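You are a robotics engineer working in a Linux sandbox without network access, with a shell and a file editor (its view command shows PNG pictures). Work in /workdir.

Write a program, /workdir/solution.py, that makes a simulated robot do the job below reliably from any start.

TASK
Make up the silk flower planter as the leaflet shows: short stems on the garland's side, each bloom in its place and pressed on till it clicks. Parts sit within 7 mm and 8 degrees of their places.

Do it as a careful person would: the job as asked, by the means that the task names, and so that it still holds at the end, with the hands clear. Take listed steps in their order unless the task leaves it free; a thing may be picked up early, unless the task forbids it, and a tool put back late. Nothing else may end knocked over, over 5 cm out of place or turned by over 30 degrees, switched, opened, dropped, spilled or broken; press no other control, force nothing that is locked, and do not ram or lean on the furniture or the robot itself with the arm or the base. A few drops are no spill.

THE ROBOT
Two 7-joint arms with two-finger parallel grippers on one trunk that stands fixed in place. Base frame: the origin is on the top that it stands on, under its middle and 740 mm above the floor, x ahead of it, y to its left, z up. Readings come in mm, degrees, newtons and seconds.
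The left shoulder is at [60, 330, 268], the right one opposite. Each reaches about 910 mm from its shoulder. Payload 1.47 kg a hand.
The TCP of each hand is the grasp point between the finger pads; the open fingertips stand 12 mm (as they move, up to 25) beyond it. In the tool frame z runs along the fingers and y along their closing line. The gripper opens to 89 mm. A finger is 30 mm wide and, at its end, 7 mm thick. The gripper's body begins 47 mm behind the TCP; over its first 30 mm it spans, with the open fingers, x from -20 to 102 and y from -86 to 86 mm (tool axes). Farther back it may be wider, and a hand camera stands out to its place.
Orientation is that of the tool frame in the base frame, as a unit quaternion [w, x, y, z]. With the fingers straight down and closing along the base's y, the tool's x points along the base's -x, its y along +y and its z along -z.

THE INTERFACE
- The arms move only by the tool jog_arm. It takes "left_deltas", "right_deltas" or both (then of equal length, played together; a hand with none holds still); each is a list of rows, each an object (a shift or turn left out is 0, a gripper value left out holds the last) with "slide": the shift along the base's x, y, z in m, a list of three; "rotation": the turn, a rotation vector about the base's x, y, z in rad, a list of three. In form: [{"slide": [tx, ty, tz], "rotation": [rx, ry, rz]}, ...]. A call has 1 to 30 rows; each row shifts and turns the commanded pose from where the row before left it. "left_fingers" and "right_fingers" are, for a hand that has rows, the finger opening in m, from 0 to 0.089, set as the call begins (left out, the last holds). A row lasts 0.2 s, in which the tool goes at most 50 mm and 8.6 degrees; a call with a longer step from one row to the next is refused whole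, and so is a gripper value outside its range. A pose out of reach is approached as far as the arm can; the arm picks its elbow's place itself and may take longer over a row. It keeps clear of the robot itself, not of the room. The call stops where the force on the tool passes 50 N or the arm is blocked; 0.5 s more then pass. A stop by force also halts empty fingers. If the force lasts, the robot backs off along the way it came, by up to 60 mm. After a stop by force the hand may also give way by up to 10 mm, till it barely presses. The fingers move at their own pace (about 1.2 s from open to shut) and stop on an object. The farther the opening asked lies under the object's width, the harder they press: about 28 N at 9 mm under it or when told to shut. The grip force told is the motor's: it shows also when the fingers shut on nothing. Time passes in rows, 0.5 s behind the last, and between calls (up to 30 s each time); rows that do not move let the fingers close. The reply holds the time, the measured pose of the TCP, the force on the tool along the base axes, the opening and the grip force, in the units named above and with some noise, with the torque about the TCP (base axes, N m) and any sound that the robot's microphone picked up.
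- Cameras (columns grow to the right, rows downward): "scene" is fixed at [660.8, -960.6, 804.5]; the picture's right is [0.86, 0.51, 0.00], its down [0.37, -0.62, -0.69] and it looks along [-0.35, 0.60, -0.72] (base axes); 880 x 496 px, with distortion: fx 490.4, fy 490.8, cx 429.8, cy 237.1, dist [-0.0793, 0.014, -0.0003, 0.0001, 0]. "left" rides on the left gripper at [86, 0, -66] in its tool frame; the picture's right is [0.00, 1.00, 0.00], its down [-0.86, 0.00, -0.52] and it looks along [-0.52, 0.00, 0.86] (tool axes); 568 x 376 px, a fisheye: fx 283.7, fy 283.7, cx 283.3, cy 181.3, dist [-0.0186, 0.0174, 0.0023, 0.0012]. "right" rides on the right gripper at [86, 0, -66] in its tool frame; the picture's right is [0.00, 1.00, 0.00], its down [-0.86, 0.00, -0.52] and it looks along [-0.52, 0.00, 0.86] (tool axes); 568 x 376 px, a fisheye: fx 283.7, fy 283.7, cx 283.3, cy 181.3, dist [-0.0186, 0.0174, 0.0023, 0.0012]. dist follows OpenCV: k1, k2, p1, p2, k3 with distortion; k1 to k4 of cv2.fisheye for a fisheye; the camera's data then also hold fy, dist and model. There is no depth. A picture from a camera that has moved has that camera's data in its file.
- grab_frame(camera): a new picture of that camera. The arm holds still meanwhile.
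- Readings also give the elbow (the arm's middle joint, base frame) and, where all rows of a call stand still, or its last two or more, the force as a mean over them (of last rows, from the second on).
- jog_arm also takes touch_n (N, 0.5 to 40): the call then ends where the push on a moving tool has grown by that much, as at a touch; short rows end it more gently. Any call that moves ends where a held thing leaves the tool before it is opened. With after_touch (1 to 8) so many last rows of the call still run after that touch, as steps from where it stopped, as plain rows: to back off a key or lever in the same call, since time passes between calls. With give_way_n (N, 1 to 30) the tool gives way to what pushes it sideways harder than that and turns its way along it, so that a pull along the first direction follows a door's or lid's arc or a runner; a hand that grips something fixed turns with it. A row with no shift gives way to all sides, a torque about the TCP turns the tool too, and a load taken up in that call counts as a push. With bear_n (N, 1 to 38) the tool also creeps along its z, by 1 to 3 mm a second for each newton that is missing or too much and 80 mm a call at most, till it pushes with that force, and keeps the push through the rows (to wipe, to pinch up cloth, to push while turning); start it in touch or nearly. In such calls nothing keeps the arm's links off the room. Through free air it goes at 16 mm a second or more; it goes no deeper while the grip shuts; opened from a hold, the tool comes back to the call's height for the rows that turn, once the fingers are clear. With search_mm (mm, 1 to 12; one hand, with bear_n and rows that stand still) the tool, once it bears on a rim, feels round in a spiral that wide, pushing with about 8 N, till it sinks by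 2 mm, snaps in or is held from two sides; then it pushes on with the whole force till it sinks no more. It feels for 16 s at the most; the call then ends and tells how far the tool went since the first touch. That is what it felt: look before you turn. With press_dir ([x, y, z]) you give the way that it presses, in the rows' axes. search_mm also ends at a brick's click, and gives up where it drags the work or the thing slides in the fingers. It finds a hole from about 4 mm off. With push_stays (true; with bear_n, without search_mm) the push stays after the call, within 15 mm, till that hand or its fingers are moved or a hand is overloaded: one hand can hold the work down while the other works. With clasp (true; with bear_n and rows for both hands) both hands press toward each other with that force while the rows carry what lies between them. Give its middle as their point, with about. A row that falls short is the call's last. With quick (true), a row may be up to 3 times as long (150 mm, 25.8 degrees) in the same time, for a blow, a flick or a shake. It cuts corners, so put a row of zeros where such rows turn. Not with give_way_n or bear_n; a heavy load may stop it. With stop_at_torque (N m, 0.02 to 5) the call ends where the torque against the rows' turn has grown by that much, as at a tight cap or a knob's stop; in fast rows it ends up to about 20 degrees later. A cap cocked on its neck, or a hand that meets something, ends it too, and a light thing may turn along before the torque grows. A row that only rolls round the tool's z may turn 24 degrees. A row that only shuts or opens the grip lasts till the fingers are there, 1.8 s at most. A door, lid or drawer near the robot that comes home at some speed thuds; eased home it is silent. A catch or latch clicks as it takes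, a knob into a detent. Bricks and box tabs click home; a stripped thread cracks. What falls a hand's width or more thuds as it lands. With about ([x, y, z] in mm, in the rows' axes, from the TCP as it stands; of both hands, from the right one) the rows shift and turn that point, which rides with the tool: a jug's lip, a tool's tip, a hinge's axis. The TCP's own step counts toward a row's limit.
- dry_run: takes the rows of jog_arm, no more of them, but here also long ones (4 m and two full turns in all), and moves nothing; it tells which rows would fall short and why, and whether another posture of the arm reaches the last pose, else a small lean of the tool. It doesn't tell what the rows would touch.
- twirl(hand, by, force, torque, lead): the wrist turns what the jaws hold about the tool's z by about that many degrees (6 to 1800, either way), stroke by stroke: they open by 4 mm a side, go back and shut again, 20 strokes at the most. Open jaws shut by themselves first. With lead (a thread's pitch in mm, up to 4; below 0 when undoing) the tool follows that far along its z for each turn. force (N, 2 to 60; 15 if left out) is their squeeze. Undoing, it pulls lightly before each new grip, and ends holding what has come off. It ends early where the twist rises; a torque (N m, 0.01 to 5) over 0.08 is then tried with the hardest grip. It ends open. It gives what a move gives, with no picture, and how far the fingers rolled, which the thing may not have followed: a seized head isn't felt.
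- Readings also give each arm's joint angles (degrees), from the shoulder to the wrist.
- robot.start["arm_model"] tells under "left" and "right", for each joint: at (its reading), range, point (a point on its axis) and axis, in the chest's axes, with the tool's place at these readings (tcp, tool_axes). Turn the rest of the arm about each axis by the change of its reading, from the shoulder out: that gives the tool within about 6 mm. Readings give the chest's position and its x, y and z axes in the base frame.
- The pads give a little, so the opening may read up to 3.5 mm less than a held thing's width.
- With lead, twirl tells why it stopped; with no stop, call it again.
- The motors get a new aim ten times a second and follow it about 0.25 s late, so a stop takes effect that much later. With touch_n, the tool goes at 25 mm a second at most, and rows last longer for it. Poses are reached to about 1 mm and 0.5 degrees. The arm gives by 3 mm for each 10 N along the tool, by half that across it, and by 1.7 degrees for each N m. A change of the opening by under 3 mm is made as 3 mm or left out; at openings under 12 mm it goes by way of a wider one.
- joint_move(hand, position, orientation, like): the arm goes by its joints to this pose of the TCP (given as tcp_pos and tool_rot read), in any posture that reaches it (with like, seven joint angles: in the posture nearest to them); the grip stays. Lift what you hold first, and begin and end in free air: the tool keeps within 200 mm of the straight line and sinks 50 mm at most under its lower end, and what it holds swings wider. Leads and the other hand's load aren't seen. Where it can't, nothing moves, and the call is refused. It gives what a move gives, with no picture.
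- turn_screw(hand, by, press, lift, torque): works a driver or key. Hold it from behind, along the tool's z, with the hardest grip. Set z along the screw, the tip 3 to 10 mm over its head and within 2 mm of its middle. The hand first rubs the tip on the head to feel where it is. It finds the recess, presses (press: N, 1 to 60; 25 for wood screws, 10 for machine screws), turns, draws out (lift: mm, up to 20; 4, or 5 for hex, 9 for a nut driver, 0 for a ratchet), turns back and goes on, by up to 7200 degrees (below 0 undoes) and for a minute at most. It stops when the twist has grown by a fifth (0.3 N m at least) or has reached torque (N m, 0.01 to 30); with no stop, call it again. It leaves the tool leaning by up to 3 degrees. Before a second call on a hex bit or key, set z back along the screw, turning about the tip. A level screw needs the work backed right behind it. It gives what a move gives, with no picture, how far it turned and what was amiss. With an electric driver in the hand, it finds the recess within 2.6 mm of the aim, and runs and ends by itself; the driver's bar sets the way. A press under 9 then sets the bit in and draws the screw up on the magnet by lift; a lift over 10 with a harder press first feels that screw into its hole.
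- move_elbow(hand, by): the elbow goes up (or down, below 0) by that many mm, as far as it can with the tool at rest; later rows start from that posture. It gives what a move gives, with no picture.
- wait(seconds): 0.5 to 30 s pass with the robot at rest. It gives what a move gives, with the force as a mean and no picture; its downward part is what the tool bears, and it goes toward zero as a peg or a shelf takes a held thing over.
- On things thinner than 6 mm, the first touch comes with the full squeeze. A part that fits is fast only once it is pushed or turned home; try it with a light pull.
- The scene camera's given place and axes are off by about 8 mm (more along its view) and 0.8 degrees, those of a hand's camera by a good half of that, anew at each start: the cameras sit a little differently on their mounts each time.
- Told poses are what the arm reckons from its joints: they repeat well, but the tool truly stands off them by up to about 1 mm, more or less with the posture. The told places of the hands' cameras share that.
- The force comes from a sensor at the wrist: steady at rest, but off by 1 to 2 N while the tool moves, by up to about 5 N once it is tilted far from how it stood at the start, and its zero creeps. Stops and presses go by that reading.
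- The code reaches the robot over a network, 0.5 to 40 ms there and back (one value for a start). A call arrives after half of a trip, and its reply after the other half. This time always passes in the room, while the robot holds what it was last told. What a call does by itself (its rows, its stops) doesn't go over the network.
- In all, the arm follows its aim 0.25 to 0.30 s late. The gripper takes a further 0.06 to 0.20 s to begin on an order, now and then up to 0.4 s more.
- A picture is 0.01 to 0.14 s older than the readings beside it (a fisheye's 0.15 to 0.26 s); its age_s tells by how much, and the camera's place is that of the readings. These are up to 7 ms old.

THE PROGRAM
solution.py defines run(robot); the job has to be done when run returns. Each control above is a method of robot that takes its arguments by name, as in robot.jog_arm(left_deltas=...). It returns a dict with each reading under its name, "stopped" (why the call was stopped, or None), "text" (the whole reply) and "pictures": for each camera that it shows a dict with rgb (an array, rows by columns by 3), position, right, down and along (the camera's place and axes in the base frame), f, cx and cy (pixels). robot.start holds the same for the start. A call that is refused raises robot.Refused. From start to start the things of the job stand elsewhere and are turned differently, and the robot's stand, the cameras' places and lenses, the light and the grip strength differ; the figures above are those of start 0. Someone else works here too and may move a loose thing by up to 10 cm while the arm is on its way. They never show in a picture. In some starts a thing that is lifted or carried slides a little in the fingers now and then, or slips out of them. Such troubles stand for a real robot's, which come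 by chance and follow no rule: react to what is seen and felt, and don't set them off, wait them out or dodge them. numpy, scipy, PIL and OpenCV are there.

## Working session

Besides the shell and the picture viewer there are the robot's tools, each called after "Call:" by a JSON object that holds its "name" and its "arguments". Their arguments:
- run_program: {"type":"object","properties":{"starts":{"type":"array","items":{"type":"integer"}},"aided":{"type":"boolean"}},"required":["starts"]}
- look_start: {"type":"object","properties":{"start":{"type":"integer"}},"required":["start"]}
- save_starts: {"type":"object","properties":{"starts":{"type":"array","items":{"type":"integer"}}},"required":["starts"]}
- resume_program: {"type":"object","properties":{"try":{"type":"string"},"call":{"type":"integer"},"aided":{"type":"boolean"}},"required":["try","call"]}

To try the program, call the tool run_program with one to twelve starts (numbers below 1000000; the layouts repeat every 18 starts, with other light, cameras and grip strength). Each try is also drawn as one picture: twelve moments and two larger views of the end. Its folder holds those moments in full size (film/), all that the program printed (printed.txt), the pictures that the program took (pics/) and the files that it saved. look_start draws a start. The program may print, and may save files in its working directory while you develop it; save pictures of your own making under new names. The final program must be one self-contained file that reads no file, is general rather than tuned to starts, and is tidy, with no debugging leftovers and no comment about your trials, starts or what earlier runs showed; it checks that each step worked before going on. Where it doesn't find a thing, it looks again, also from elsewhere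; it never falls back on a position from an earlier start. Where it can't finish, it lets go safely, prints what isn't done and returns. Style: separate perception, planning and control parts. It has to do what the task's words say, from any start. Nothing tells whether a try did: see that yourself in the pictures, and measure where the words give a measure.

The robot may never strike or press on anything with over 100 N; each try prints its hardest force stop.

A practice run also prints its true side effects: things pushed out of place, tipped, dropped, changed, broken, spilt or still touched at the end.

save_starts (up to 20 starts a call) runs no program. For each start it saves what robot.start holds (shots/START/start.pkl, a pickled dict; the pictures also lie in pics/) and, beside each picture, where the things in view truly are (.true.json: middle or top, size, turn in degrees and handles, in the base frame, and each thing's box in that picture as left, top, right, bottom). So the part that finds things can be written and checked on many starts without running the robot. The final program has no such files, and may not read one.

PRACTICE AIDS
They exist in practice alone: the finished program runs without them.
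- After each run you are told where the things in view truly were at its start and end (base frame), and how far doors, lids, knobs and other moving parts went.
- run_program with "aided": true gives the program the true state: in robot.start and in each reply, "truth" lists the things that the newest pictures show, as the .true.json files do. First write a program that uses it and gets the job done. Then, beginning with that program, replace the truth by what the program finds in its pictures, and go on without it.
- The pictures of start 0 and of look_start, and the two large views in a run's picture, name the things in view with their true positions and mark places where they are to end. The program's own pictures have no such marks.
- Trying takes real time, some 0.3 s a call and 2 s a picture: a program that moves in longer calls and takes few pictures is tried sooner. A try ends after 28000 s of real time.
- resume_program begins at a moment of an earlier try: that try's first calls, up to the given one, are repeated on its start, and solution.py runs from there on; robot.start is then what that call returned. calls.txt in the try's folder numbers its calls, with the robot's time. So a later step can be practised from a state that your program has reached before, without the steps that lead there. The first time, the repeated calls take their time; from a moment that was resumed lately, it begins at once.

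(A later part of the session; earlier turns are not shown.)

View /workdir/tmp/a.png

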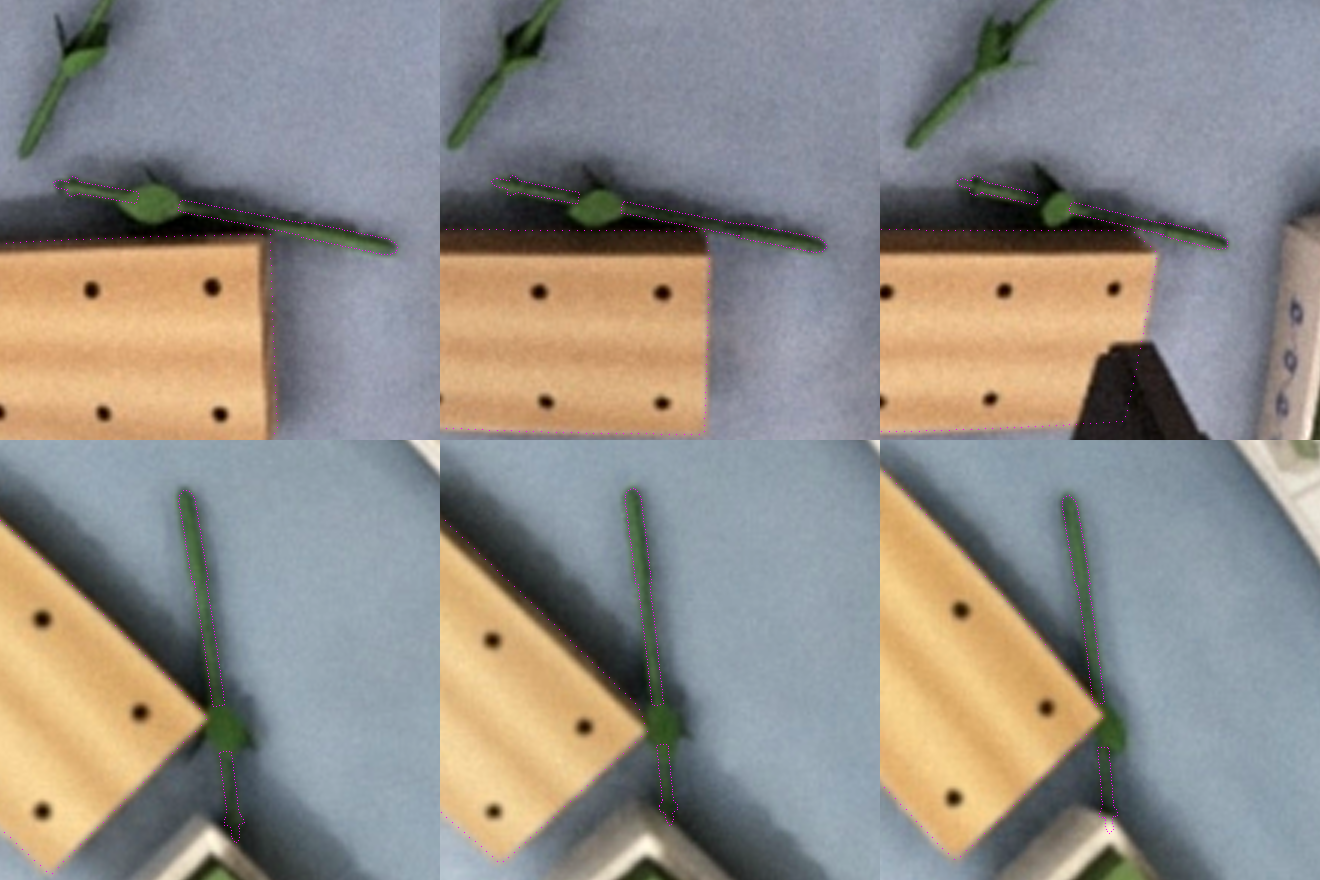

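```bash
cd /workdir && wc -l src/*.py && cat src/a_head.py src/b_kit.py
```

```text
   121 src/a_head.py
   270 src/b_kit.py
   179 src/c_view.py
   267 src/d_fit.py
   161 src/e_find.py
   183 src/f_scene.py
    71 src/k_kin.py
    47 src/l_body.py
    93 src/m_world.py
   126 src/n_route.py
    89 src/o_look.py
   380 src/p_grasp.py
   141 src/r_rig.py
   458 src/s_job.py
  2586 total
"""Make up the silk flower planter with a two-armed robot.

Units are mm, degrees and newtons; places are in the base frame unless said otherwise.
The file has four parts: geometry, perception, planning and control.
"""
import copy
import itertools
from collections import Counter
from dataclasses import dataclass, field, replace

import cv2
import numpy as np
from scipy import ndimage, optimize
from scipy.spatial.distance import cdist
from scipy.spatial.transform import Rotation

UP = np.array([0.0, 0.0, 1.0])
HANDS = ("left", "right")
RANDOM = np.random.default_rng(0)


class Trouble(Exception):
    """A step did not work out; the text says what was seen or felt."""


# ======================================================================================
# Geometry
# ======================================================================================

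def unit(v):
    v = np.asarray(v, float)
    return v / np.maximum(np.linalg.norm(v, axis=-1, keepdims=True), 1e-12)


def norm(v):
    return np.linalg.norm(v, axis=-1)


def grid(*axes):
    return np.stack(np.meshgrid(*axes, indexing="ij"), -1).astype(float)


def heading(degrees):
    """The level unit vector at this angle from the base's x."""
    a = np.radians(degrees)
    return np.stack([np.cos(a), np.sin(a), np.zeros_like(a)], -1)


def bearing(v):
    return np.degrees(np.arctan2(v[1], v[0]))


def level(v):
    return np.asarray(v, float) * [1.0, 1.0, 0.0]


def turn(axis, degrees):
    return Rotation.from_rotvec(unit(axis) * np.radians(degrees)).as_matrix()


def angle_between(a, b):
    return np.degrees(np.arccos(np.clip(np.sum(unit(a) * unit(b), -1), -1, 1)))


def turn_between(a, b):
    """The smallest turn that takes direction a to direction b."""
    return turn(np.cross(a, b), angle_between(a, b))


def axes_from(z, x):
    """Right-handed axes (as columns) with this z, and x as near to the given one as can be."""
    z = unit(z)
    x = unit(np.asarray(x, float) - z * np.dot(x, z))
    return np.column_stack([x, np.cross(z, x), z])


class Pose:
    """A rigid placement: origin p and axes R (as columns)."""

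    def __init__(self, p=(0, 0, 0), R=np.eye(3)):
        self.p, self.R = np.array(p, float), np.array(R, float)

    def __mul__(self, other):
        return Pose(self.p + self.R @ other.p, self.R @ other.R)

    def inverse(self):
        return Pose(-self.R.T @ self.p, self.R.T)

    def out(self, points):
        """From this frame to its parent."""
        return np.asarray(points, float) @ self.R.T + self.p

    def into(self, points):
        """From the parent to this frame."""
        return (np.asarray(points, float) - self.p) @ self.R

    def shifted(self, shift):
        return Pose(self.p + shift, self.R)

    def turned(self, R, about):
        return Pose(about + R @ (self.p - about), R @ self.R)

    def gap(self, other):
        """Distance and angle to another pose."""
        angle = Rotation.from_matrix(other.R @ self.R.T).magnitude()
        return norm(other.p - self.p), np.degrees(angle)

    def toward(self, other, share):
        spin = Rotation.from_matrix(other.R @ self.R.T).as_rotvec()
        return Pose(self.p + share * (other.p - self.p),
                    Rotation.from_rotvec(share * spin).as_matrix() @ self.R)

    def nudged(self, six):
        """Shifted (mm) and turned (degrees) by six small numbers in its own axes."""
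        return self * Pose(six[:3], Rotation.from_rotvec(np.radians(six[3:])).as_matrix())


def upright(p, yaw):
    return Pose(p, turn(UP, yaw))


# The kit. Boxes are length, width and height; their frame stands under their middle, x along them.
SIZES = {"planter": (270.0, 76.0, 52.0), "holder": (250.0, 56.0, 62.0), "block": (170.0, 104.0, 36.0),
         "board": (190.0, 125.0, 10.0)}
PLANTER_WALL = 8.0
PLANTER_FLOOR = 8.0
HOLES = np.array([(x, -16.0 * (-1) ** i, SIZES["holder"][2]) for i, x in enumerate(np.linspace(-105, 105, 6))])
HOLE_DEPTH = 45.0
LEAFLET = np.array([420.0, 297.0])
LEAFLET_LEAN = 27.0
STEM_LENGTH = {"long": 179.0, "short": 124.0}
STEM_FOOT = 48.0
PIN = 9.0
BLOOMS = ("red", "white", "yellow", "purple")
BLOOM_HEIGHT = 40.0
BLOOM_WIDTH = 44.0
BLOOM_WAIST = 27.0
SOCKET = [(0, 5.5), (9, 5.5)]
PETALS = [(9.5, 7), (12, 13), (18, 19), (25, 21.5), (33, 21), (39, 14)]

# What the leaflet shows, step by step: the part for each hole. The holder's -y is the garland's side.
STEPS = [{None: "holder"}, {1: "long", 3: "long", 5: "long"}, {0: "short", 2: "short", 4: "short"},
         {1: "red", 3: "white", 5: "red"}, {0: "yellow", 2: "purple", 4: "yellow"}]

# Colour classes, one bit each. A pixel with none shows nothing that can be told.
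TABLE, WHITE, WOOD, OLIVE, GREEN, RED, YELLOW, PURPLE = (1 << bit for bit in range(8))
PALE, BACKGROUND = WHITE | WOOD, TABLE | WHITE | WOOD
COLOURS = {"planter": PALE, "holder": OLIVE | GREEN, "block": PALE, "board": PALE, "leaflet": 255 ^ TABLE,
           "long": GREEN, "short": GREEN, "red": RED, "white": WHITE, "yellow": YELLOW, "purple": PURPLE}


class Box:
    def __init__(self, pose, low, high):
        low, high = np.array(low, float), np.array(high, float)
        self.pose, self.half = pose * Pose((low + high) / 2), (high - low) / 2
        reach = np.abs(self.pose.R) @ self.half
        self.bounds = self.pose.p - reach, self.pose.p + reach

    @classmethod
    def standing(cls, pose, size):
        return cls(pose, (-size[0] / 2, -size[1] / 2, 0), (size[0] / 2, size[1] / 2, size[2]))

    def corners(self):
        return self.pose.out(self.half * list(itertools.product((-1, 1), repeat=3)))

    def distance(self, points):
        over = np.abs(self.pose.into(points)) - self.half
        return norm(np.maximum(over, 0)) + np.minimum(over.max(-1), 0)

    def crossed(self, eye, points):
        """Where the lines of sight to the points enter the box, as shares of their lengths; infinite if never."""
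        start = self.pose.into(eye)
        run = self.pose.into(points) - start + 1e-9
        a, b = (-self.half - start) / run, (self.half - start) / run
        enter, leave = np.minimum(a, b).max(-1), np.maximum(a, b).min(-1)
        return np.where((enter < leave) & (leave > 0), enter, np.inf)


class Turned:
    """A solid of revolution, given by its radius along its axis."""

    def __init__(self, foot, axis, outline):
        self.foot, self.axis, self.outline = np.array(foot, float), unit(axis), np.array(outline, float)
        ends = self.foot + np.outer(self.outline[[0, -1], 0], self.axis)
        radius = self.outline[:, 1].max()
        self.bounds = ends.min(0) - radius, ends.max(0) + radius

    def corners(self):
        ring = heading(np.arange(0, 360, 15.0)) @ axes_from(self.axis, (0.36, 0.48, 0.8)).T
        return np.vstack([self.foot + along * self.axis + radius * ring for along, radius in self.outline])

    def distance(self, points):
        along = (points - self.foot) @ self.axis
        flat = np.stack([along, norm(points - self.foot - along[:, None] * self.axis)], -1)
        rim = np.vstack([self.outline[0] * [1, 0], self.outline, self.outline[-1] * [1, 0]])
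        start, run = rim[:-1], np.diff(rim, axis=0)
        offset = flat[:, None] - start
        share = np.clip((offset * run).sum(-1) / np.maximum((run * run).sum(-1), 1e-9), 0, 1)
        gap = norm(offset - share[..., None] * run).min(1)
        inside = flat[:, 1] < np.interp(along, *self.outline.T, left=-1, right=-1)
        return np.where(inside, -gap, gap)


class Foliage(Turned):
    """Where a stem's leaves may be. They fill little of it."""


class Balls:
    def __init__(self, spheres):
        self.centres, self.radii = spheres[:, :3], spheres[:, 3]
        self.bounds = (self.centres - self.radii[:, None]).min(0), (self.centres + self.radii[:, None]).max(0)

    def distance(self, points):
        return (cdist(points, self.centres) - self.radii).min(1)


FAR = 45.0


def clearance(solids, centres, radii):
    """The gap between each sphere and the nearest solid, FAR at the most."""
    points, reach = centres.reshape(-1, 3), np.broadcast_to(radii, centres.shape[:-1]).ravel()
    gaps = np.full(len(points), FAR)
    low, high = (points - (reach + FAR)[:, None]).T.copy(), (points + (reach + FAR)[:, None]).T.copy()
    for solid in solids:
        near = np.flatnonzero((low[2] < solid.bounds[1][2]) & (high[2] > solid.bounds[0][2]))
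        for k in (0, 1):
            near = near[(low[k, near] < solid.bounds[1][k]) & (high[k, near] > solid.bounds[0][k])]
        if len(near):
            gaps[near] = np.minimum(gaps[near], solid.distance(points[near]) - reach[near])
    return gaps.reshape(centres.shape[:-1])


def beads(*corners, spacing=0.7):
    """Spheres (x, y, z, radius) strung along a line of such spheres."""
    corners = np.array(corners, float)
    strung = [corners[:1]]
    for a, b in zip(corners, corners[1:]):
        count = int(np.ceil(norm(b[:3] - a[:3]) / (spacing * (a[3] + b[3]) / 2)))
        strung.append(np.linspace(a, b, count + 1)[1:])
    return np.vstack(strung)


def placed_spheres(spheres, pose):
    return np.column_stack([pose.out(spheres[:, :3]), spheres[:, 3]])


@dataclass(eq=False)
class Crate:
    """The planter, the holder, a wooden rack, or the leaflet (its frame is under its front edge, y to its back)."""
    kind: str
    pose: Pose

    @property
    def middle(self):
        return self.box.pose.p

    @property
    def seated(self):
        return self.kind == "holder" and abs(self.pose.p[2] - PLANTER_FLOOR) < 4

    @property
    def box(self):
        if self.kind == "leaflet":
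            return Box.standing(self.pose * Pose(R=turn((1, 0, 0), -LEAFLET_LEAN)), (LEAFLET[0], 2, LEAFLET[1]))
        return Box.standing(self.pose, SIZES[self.kind])

    def walls(self):
        """What can't be seen through."""
        if self.kind != "planter":
            return [self.box]
        x, y, z = np.array(SIZES["planter"]) * [0.5, 0.5, 1]
        return [Box(self.pose, low, high) for low, high in (
            ((-x, -y, 0), (x, PLANTER_WALL - y, z)), ((-x, y - PLANTER_WALL, 0), (x, y, z)),
            ((-x, -y, 0), (PLANTER_WALL - x, y, z)), ((x - PLANTER_WALL, -y, 0), (x, y, z)),
            ((-x, -y, 0), (x, y, PLANTER_FLOOR)))]

    def solids(self):
        """What can't be moved through: that takes in the board's pegs and the leaflet's stand."""
        if self.kind == "board":
            return [self.box] + [Turned(self.pose.out((x, y, 0)), UP, [(0, 6), (17, 6), (17.1, 2), (25, 2)])
                                 for x in (-62, 0, 62) for y in (-32, 32)]
        if self.kind == "leaflet":
            return [Box(self.box.pose, -self.box.half - 4, self.box.half + [4, 150, 4])]
        return self.walls()

    def pieces(self):
        """Convex pieces to look for, each with its colours and how exactly it is known."""
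        if self.seated:
            x, y, z = np.array(SIZES["holder"]) * [0.5, 0.5, 1]
            return [(Box(self.pose, (-x, -y, SIZES["planter"][2] - PLANTER_FLOOR), (x, y, z)), OLIVE, 0.8)]
        return [(self.box, COLOURS[self.kind], 0.4)]

    def probes(self):
        """Points that show its colour from all sides."""
        return self.box.pose.out(0.85 * self.box.half * grid((-1, -0.5, 0, 0.5, 1), (-1, 0, 1), (0, 1)).reshape(-1, 3))

    def spheres(self):
        length, width, height = SIZES[self.kind]
        end, side = length / 2 - 12, width / 2 - 12
        rows = [beads((-end, y, z, 16), (end, y, z, 16), spacing=1.4) for y in (-side, side) for z in (13, height - 13)]
        return placed_spheres(np.vstack(rows), self.pose)

    def placed(self, pose):
        return Crate(self.kind, pose * self.pose)

    def frames(self):
        """Its frame, and the others in which it looks the same."""
        return [self.pose * upright((0, 0, 0), yaw) for yaw in (0, 180)]

    def motion_to(self, other):
        return min(other.frames(), key=lambda frame: frame.gap(self.pose)[1]) * self.pose.inverse()


@dataclass(eq=False)
class Part:
    """A stem or a bloom: where its lower end is and which way it points from there."""
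    kind: str
    foot: np.ndarray
    axis: np.ndarray

    @property
    def is_stem(self):
        return self.kind in STEM_LENGTH

    @property
    def length(self):
        return STEM_LENGTH.get(self.kind, BLOOM_HEIGHT)

    @property
    def tip(self):
        return self.at(self.length)

    @property
    def middle(self):
        return self.at(self.length / 2 if self.is_stem else BLOOM_WAIST)

    @property
    def lean(self):
        return angle_between(self.axis, UP)

    def at(self, along):
        return self.foot + np.multiply.outer(along, self.axis)

    def _turned(self, outline):
        return Turned(self.foot, self.axis, outline)

    def leaves(self):
        return Foliage(self.foot, self.axis, [(self.length - 70, 3), (self.length - 42, 22), (self.length - 39, 22)])

    def solids(self):
        if not self.is_stem:
            return [self._turned(SOCKET + PETALS)]
        end = self.length
        return [self._turned([(0, 4), (STEM_FOOT, 4), (STEM_FOOT + 1, 3), (end - 15, 3), (end - 12, 5), (end - PIN, 5),
                              (end - PIN + 0.1, 2), (end, 2)]), self.leaves()]

    def pieces(self):
        """Convex pieces to look for, each with its colours and how exactly it is known."""
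        if not self.is_stem:
            return [(self._turned(PETALS), COLOURS[self.kind], 1.2), (self._turned(SOCKET), GREEN | OLIVE, 0.4)]
        end = self.length
        outlines = [[(0, 1.5), (2, 3), (5, 4), (STEM_FOOT, 4)], [(STEM_FOOT, 3), (end - 68, 3)],
                    [(end - 45, 3), (end - 14, 3)], [(end - 14, 3), (end - 11, 5), (end - PIN, 5)],
                    [(end - PIN, 2), (end - 2, 2), (end, 0.8)]]
        return [(self._turned(outline), GREEN, 0.25) for outline in outlines]

    def probes(self):
        """Points that show its colour from all sides."""
        if self.is_stem:
            return self.at(np.linspace(8, self.length - 12, 14))
        return self.middle + 7 * grid(*[(-1, 1)] * 3).reshape(-1, 3)

    def spheres(self):
        if self.is_stem:
            return np.vstack([beads((*self.at(4.0), 4), (*self.at(self.length - 4), 4), spacing=2),
                              [(*self.at(self.length - 48), 20)]])
        return np.array([(*self.at(5.5), 5.5), (*self.at(BLOOM_WAIST), 22)])

    def placed(self, pose):
        return Part(self.kind, pose.out(self.foot), pose.R @ self.axis)

    def frames(self):
        """Frames at its foot, with z along it, all round. The first has a level x."""
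        first = Pose(self.foot, axes_from(self.axis, np.cross(UP, self.axis) + [0, 1e-6, 0]))
        return [first * upright((0, 0, 0), roll) for roll in np.arange(0, 360, 7.5)]

    def motion_to(self, other):
        return Pose(other.foot, turn_between(self.axis, other.axis)) * Pose(-self.foot)
```

```bash
cd /workdir && cat src/p_grasp.py
```

```text
@dataclass
class Hold:
    """A way to grip: the thing as it then lies in the tool frame, the opening to come with and the one to ask."""
    load: object
    opening: float
    squeeze: float
    cost: float

    def tool_poses(self, thing):
        own = self.load.frames()[0].inverse()
        return [frame * own for frame in thing.frames()]

    def reach_down(self):
        """How much of a stem stands out beyond the fingers, toward its foot."""
        return ((np.array([(x, 0, fingertip(7)) for x in (-FINGER_HALF_WIDTH, FINGER_HALF_WIDTH)]) - self.load.foot)
                @ self.load.axis).min()


def holder_holds():
    """The holder hangs by the middle of its top edges, with the tool upright or slanted along it."""
    families = []
    for slant in (0, -13, 13, -25, 25):
        axes = turn((0, 1, 0), slant + 180)
        corner = np.array([-FINGER_HALF_WIDTH * np.sign(axes[0, 2] * abs(slant)), 0, fingertip(56)])
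        top = Pose(corner * [0.3, 1, 1] + (13.5 + 0.7 * corner[0] * axes[0, 2]) * axes[:, 2], axes)
        holder = Crate("holder", top * Pose(-SIZES["holder"][2] * UP))
        families.append([Hold(holder, opening, 46, abs(slant) + 76 - opening) for opening in (76, 68)])
    return families


def stem_holds(kind, slants):
    """Stems are held in a corner of the pads, under the leaves or else over them. Above 0, the slant turns the foot
    toward the camera. The bite is how far the corner reaches past the stem."""
    spans = {76: 0, 64: 8, 90: 12, 103: 25} if kind == "long" else {52: 0, 108: 70}
    families = []
    for top, slant in itertools.product(spans, slants):
        axis, inward = turn((0, 1, 0), slant) @ -UP, np.sign(slant) * turn((0, 1, 0), slant)[:, 0]
        corner = np.array([-FINGER_HALF_WIDTH * np.sign(inward[0] + 1e-9 * slant), 0, fingertip(7)])
        families.append([])
        for bite, opening in itertools.product((10, 8, 6, 4.5, 3.3), (26, 17)):
            along = top - min(bite * abs(axis[2] / axis[0]), 14) if abs(slant) <= 90 else top - 22
            cost = spans[top] + 10 * slants.index(slant) + 200 / bite - 20 + 1.5 * (26 - opening)
            families[-1].append(Hold(Part(kind, corner + bite * inward - along * axis, axis), opening, 0, cost))
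    return families


def bloom_holds(kind):
    """Blooms are held by their waist near a corner of the pads, with the socket slanted toward the camera."""
    families = []
    for slant in (30, 37, 22, 44, 12):
        axis = turn((0, 1, 0), slant) @ -UP
        families.append([])
        for inset, opening in itertools.product((11, 7), (62, 53)):
            point = np.array([inset - FINGER_HALF_WIDTH, 0, fingertip(BLOOM_WIDTH) - inset])
            cost = abs(slant - 30) + 3 * (11 - inset) + 1.5 * (62 - opening)
            families[-1].append(Hold(Part(kind, point - BLOOM_WAIST * axis, axis), opening, 35, cost))
    return families


def holds(kind, mounting):
    """Families of holds that turn the arm alike, the best first."""
    if kind == "holder":
        families = holder_holds()
    elif kind in BLOOMS:
        families = bloom_holds(kind)
    else:
        families = stem_holds(kind, (45, 55, 36, 65) if mounting else (90, -90, 70, -115, 45, -135))
    return sorted((sorted(family, key=lambda hold: hold.cost) for family in families), key=lambda family: family[0].cost)


@dataclass
class Visit:
    """Straight moves at a thing or its place. The open fingers go between goal and aside; the load goes between
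    goal, above and aloft. The posture is that in which the arm begins them."""
    goal: Pose
    aside: Pose
    above: Pose
    aloft: Pose
    cost: float
    posture: np.ndarray = None

    def path(self, picking):
        return [self.aside, self.goal, self.above, self.aloft][::1 if picking else -1]


@dataclass
class Transfer:
    hand: str
    hold: Hold
    thing: object
    place: object
    pick: Visit
    put: Visit
    mounting: bool

    @property
    def grip_cost(self):
        return self.hold.cost + self.pick.cost

    @property
    def cost(self):
        return self.grip_cost + self.put.cost


HOVER = 65.0
LEAST_GAP, TIGHT_GAP, GOOD_GAP, TABLE_GAP = 1.0, 3.0, 12.0, 1.2


def grasp_gaps(room, centres, radii):
    """Like clearance, but foliage counts as a tight fit even some way into it."""
    leaves = clearance([solid for solid in room if isinstance(solid, Foliage)], centres, radii)
    rest = clearance([solid for solid in room if not isinstance(solid, Foliage)], centres, radii)
    return np.minimum(rest, np.maximum(leaves, TIGHT_GAP + 0.25 * (leaves - TIGHT_GAP)))


def sweep(room, spheres, poses, shifts):
    """For straight ways that begin at the poses, the gap of each sphere at each step."""
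    centres = carried(spheres, np.array([pose.R for pose in poses]), np.array([pose.p for pose in poses]))
    return grasp_gaps(room, centres + np.multiply.outer(np.linspace(0, 1, 6), shifts)[:, :, None], spheres[:, 3])


def tightness(gaps):
    """The cost of sweeps; infinite where they come too near."""
    each = gaps.min(0)
    least = each.min(1)
    costs = 1.5 * norm(np.maximum(GOOD_GAP - each, 0)) + 25 * np.maximum(TIGHT_GAP - least, 0)
    return np.where(least > LEAST_GAP, costs, np.inf)


def ways_out(room, spheres, poses, ways):
    """For each pose, the shift along the best of its ways that leads into free air, and its cost."""
    shifts = HOVER * unit([np.broadcast_to(way, (len(poses), 3)) for way in ways])
    sweeps = [sweep(room, spheres, poses, shift) for shift in shifts]
    costs = np.array([tightness(gaps) + 2 * np.maximum(TRAVEL_GAP - gaps[-1].min(1), 0) + 2 * k for k, gaps in enumerate(sweeps)])
    return shifts[costs.argmin(0), np.arange(len(poses))], costs.min(0)


def free_goals(room, spheres, goals):
    centres = carried(spheres, np.array([goal.R for goal in goals]), np.array([goal.p for goal in goals]))
    above = np.flatnonzero((centres[..., 2] - spheres[:, 3]).min(1) > TABLE_GAP)
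    return [goals[k] for k, gap in zip(above, grasp_gaps(room, centres[above], spheres[:, 3]).min(1)) if gap > LEAST_GAP]


def visits(room, hold, thing, rise):
    """The visits at which the gripper stays clear of the room (less the table). The load is free so high above."""
    spheres = hand_spheres(hold.opening)
    goals = free_goals(room, spheres, hold.tool_poses(thing))
    if not goals:
        return []
    back, aboves = -np.array([goal.R[:, 2] for goal in goals]), [goal.shifted(rise * UP) for goal in goals]
    if thing.kind in STEM_LENGTH:
        ways = [level(back), level(back) + 0.2 * UP] if thing.lean < 45 else [UP, back + UP]
    else:
        ways = [UP] if thing.kind == "holder" else [back, thing.axis, level(back) + 0.3 * UP]
    asides, open_costs = ways_out(room, spheres, goals, ways)
    loaded = np.vstack([hand_spheres(hold.squeeze + 9), hold.load.spheres()])
    alofts, load_costs = ways_out(room, loaded, aboves, [UP, back + UP, level(back) + 0.3 * UP])
    costs = open_costs + 0.5 * load_costs
    if thing.kind in STEM_LENGTH and thing.lean > 45:
        costs += 60 * np.abs([goal.R[2, 1] for goal in goals])
    return [Visit(goal, goal.shifted(aside), above, above.shifted(aloft), cost)
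            for goal, aside, above, aloft, cost in zip(goals, asides, aboves, alofts, costs) if np.isfinite(cost)]


def best_visit(space, here, options, picking):
    """The visit that the arm can make most easily, with its posture; None if it can make none."""
    if not options:
        return None
    options = sorted(options, key=lambda visit: visit.cost)[::len(options) // 25 + 1]
    index, q, slack = postures(space, [visit.path(picking)[0] for visit in options], max(6, 72 // len(options)), here)
    costs = np.array([options[k].cost for k in index]) + 0.5 * strain(q) + 0.08 * effort(q, here) + np.maximum(15 - slack, 0)
    for k in np.argsort(costs)[:12]:
        if follow(space, q[k], options[index[k]].path(picking)[1:]) is not None:
            return replace(options[index[k]], cost=costs[k], posture=q[k])
    return None


def sunk(thing):
    """How far a thing has to rise to be out of the planter or a hole, or off a stem's pin."""
    if thing.kind == "holder":
        return SIZES["planter"][2] - PLANTER_FLOOR if thing.seated else 15.0
    if thing.kind in STEM_LENGTH:
        tops = np.array([SIZES["block"][2], SIZES["holder"][2] + PLANTER_FLOOR]) - thing.foot[2]
        return tops[int(thing.foot[2] > 15)] if thing.lean < 45 else 20.0
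    return PIN + 1


def drop_point(hold, place):
    """Where the load is let go: a stem goes as far down as the fingers allow, and sinks the rest."""
    if place.kind not in STEM_LENGTH:
        return place
    if place.lean < 45:
        return place.placed(Pose(max(HOLE_DEPTH + 3.5 - hold.reach_down(), 0) * UP))
    spheres = hand_spheres(hold.opening)
    lowest = max((pose.out(spheres[:, :3])[:, 2] - spheres[:, 3]).min() for pose in hold.tool_poses(place))
    return place.placed(Pose(max(2.5 - lowest, 0.5) * UP))


def put_visits(room, hold, place):
    drop = drop_point(hold, place)
    return visits(room, hold, drop, sunk(drop) + 14)


def plan_transfer(space, here, room, thing, place, mounting=True):
    """The best way for this arm to take the thing to the place; None if there is none."""
    best = None
    for family in holds(thing.kind, mounting):
        if best and family[0].cost > best.cost - 25:
            break
        options = []
        for hold in family:
            if len(options) == 3:
                break
            picks = visits(room, hold, thing, sunk(thing) + 14)
            puts = put_visits(room, hold, place) if picks else []
            if puts:
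                options.append((hold.cost + min(v.cost for v in picks) + min(v.cost for v in puts), hold, picks, puts))
        for _, hold, picks, puts in sorted(options, key=lambda option: option[0])[:2]:
            pick = best_visit(space, here, picks, picking=True)
            put = pick and best_visit(space, pick.posture, puts, picking=False)
            if put:
                plan = Transfer(space.arm.hand, hold, thing, place, pick, put, mounting)
                best = min(best or plan, plan, key=lambda plan: plan.cost)
                break
    return best


@dataclass
class Entry:
    """The holder leaning into the planter by one corner, which lies toward its end and its side."""
    goal: Pose
    corner: np.ndarray
    end: np.ndarray
    side: np.ndarray
    DIP, PLAY, STANDOFF = 7.0, 2.0, 5.0

    def leans(self):
        """Corner down, long edge down, and level."""
        roll = turn(np.cross(UP, self.side), 12)
        return turn(np.cross(UP, self.end), 4) @ roll, roll, np.eye(3)

    def first_offset(self):
        return (SIZES["planter"][2] - PLANTER_FLOOR - self.DIP) * UP - self.STANDOFF * (self.end + self.side)

    def pose(self, lean, offset):
        return self.goal.turned(lean, self.corner).shifted(offset)


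def best_entry(space, here, goal, holder):
    """The corner that leaves the gripper most room; the goal is the tool's pose when the holder is seated."""
    options = []
    for signs in itertools.product((1, -1), repeat=2):
        corner = holder.pose.out(np.array([*signs, 0]) * SIZES["holder"] / 2)
        entry = Entry(goal, corner, *(sign * axis for sign, axis in zip(signs, holder.pose.R.T)))
        pose = entry.pose(entry.leans()[0], entry.first_offset())
        path = follow(space, here, [pose])
        if path is not None:
            options.append((space.tool_gap(pose.p[None], pose.R[None])[0] - 0.1 * strain(path[-1])[0], entry))
    if not options:
        raise Trouble("the arm can't lean the holder into the planter")
    return max(options, key=lambda option: option[0])[1]


def covering(thing, parts):
    """The stems that lie across a thing."""
    if thing.kind == "holder":
        return [part for part in parts if thing.box.distance(part.probes() - 12 * UP).min() < 0]
    line = thing.at(np.linspace(0, thing.length, 40))
    above = []
    for stem in parts:
        if stem is not thing and stem.is_stem:
            points = stem.at(np.linspace(0, stem.length, 60))
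            over = (cdist(level(line), level(points)) < (5 if thing.is_stem else 18)) & (points[:, 2] > line[:, 2:] + 2)
            above += [stem] * bool(over.any())
    return above


def resting_places(scene, thing, shoulder):
    """Places on bare table at which a thing could be set down, the handiest for an arm first."""
    spots = scene.table.points(45.0).reshape(-1, 3)
    spots = spots[scene.table.holds(spots, 110) & (np.abs(norm(spots - level(shoulder)) - 440) < 230) & (spots[:, 0] > 100)]
    room, options = scene.room([thing]) + scene.fixtures, []
    for spot in spots[clearance(room, spots + 15 * UP, 0.0) > 40]:
        outward = bearing(spot - shoulder)
        cost = 0.1 * abs(norm(spot - level(shoulder)) - 470) + 0.08 * norm(spot - thing.middle)
        if thing.kind in BLOOMS:
            options.append((cost, Part(thing.kind, spot, UP)))
        for yaw in range(-180, 180, 45) if thing.kind not in BLOOMS else []:
            if thing.kind == "holder":
                options.append((cost, Crate("holder", upright(spot, outward + yaw))))
            else:
                axis = unit(heading(outward + 180 + yaw) + 18 / (thing.length - 42) * UP)
                options.append((cost + 0.2 * max(abs(yaw) - 60, 0), Part(thing.kind, spot - level(axis) * thing.length / 2 + 3 * UP, axis)))
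    places = []
    for _, place in sorted(options, key=lambda option: option[0]):
        spheres = place.spheres()
        if clearance(room, spheres[:, :3], spheres[:, 3]).min() > 28 and all(norm(place.middle - seen.middle) > 40 for seen in places):
            bare, other = votes(shown(scene.views, level(spheres[:, :3]), scene.walls()), TABLE, PALE)
            if (bare > other).mean() > 0.9:
                places.append(place)
                if len(places) == 8:
                    break
    return places


class Planner:
    """Chooses the arm, the thing and the way. The stations map each hand, the likelier first, to its space and joints."""
    EASY, HARD = 85.0, 150.0

    def __init__(self, scene, stations):
        self.scene, self.stations = scene, stations

    def transfer(self, hand, thing, place, mounting, without=()):
        room = self.scene.room([thing, *without])
        space, here = self.stations[hand]
        if norm(thing.middle - space.arm.shoulder) > 950 or norm(place.middle - space.arm.shoulder) > 950:
            return None
        return plan_transfer(space.among(room + [TABLE_TOP]), here, room, thing, place, mounting)

    def direct(self, things, place, without=()):
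        """The best way to bring one of the things to the place. A change of arms counts against it."""
        best, least = None, np.inf
        for number, hand in enumerate(self.stations):
            for thing in things if least > self.EASY + 40 * number else []:
                plan = self.transfer(hand, thing, place, True, without)
                if plan and plan.cost + 35 * number < least:
                    best, least = plan, plan.cost + 35 * number
                if least < self.EASY:
                    break
        return best

    def aside(self, thing, place=None):
        """A way to set a thing down where it is free, and from where it can be brought to the place, if one is given."""
        shoulders = [space.arm.shoulder for space, _ in self.stations.values()]
        shoulder = min(shoulders, key=lambda p: norm(p - (place or thing).middle))
        for spot in resting_places(self.scene, thing, shoulder):
            plans = [plan for hand in self.stations if (plan := self.transfer(hand, thing, spot, False))]
            onward = plans and place and self.direct([spot], place, [thing])
            if plans and (not place or onward and onward.grip_cost < self.EASY):
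                return min(plans, key=lambda plan: plan.cost)
        return None

    def can_take(self, thing, without=()):
        room = self.scene.room([thing, *without])
        for family in holds(thing.kind, False):
            options = visits(room, family[-1], thing, sunk(thing) + 14)
            if any(best_visit(space.among(room + [TABLE_TOP]), here, options, picking=True) for space, here in self.stations.values()):
                return True
        return False

    def blockers(self, thing):
        """The parts that keep a thing from being taken, the worst first."""
        gaps = {part: cdist(part.probes(), thing.probes()).min() for part in self.scene.loose if part is not thing}
        near = [part for part in sorted(gaps, key=gaps.get)[:3] if gaps[part] < 120]
        if self.can_take(thing) or not self.can_take(thing, near):
            return []
        return sorted(near, key=lambda part: not self.can_take(thing, [part]))

    def next_move(self, kind, place):
        """A transfer to the place or else one that prepares it: of a part to a handier spot, or out of the way."""
        loose = self.scene.loose
        things = [self.scene.holder] if kind == "holder" else [part for part in loose if part.kind == kind]
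        free = [thing for thing in things if not covering(thing, loose)]
        plan = self.direct(free, place)
        if plan and (plan.cost < self.HARD or plan.grip_cost < self.EASY):
            return plan
        for thing in free:
            detour = self.aside(thing, place)
            if detour and (not plan or detour.pick.cost < plan.pick.cost - 15):
                return detour
        if plan:
            return plan
        for thing in things:
            for part in covering(thing, loose) or self.blockers(thing):
                detour = not covering(part, loose) and self.aside(part)
                if detour:
                    return detour
        raise Trouble(f"no way is found to bring {name(place)} to its place")
```

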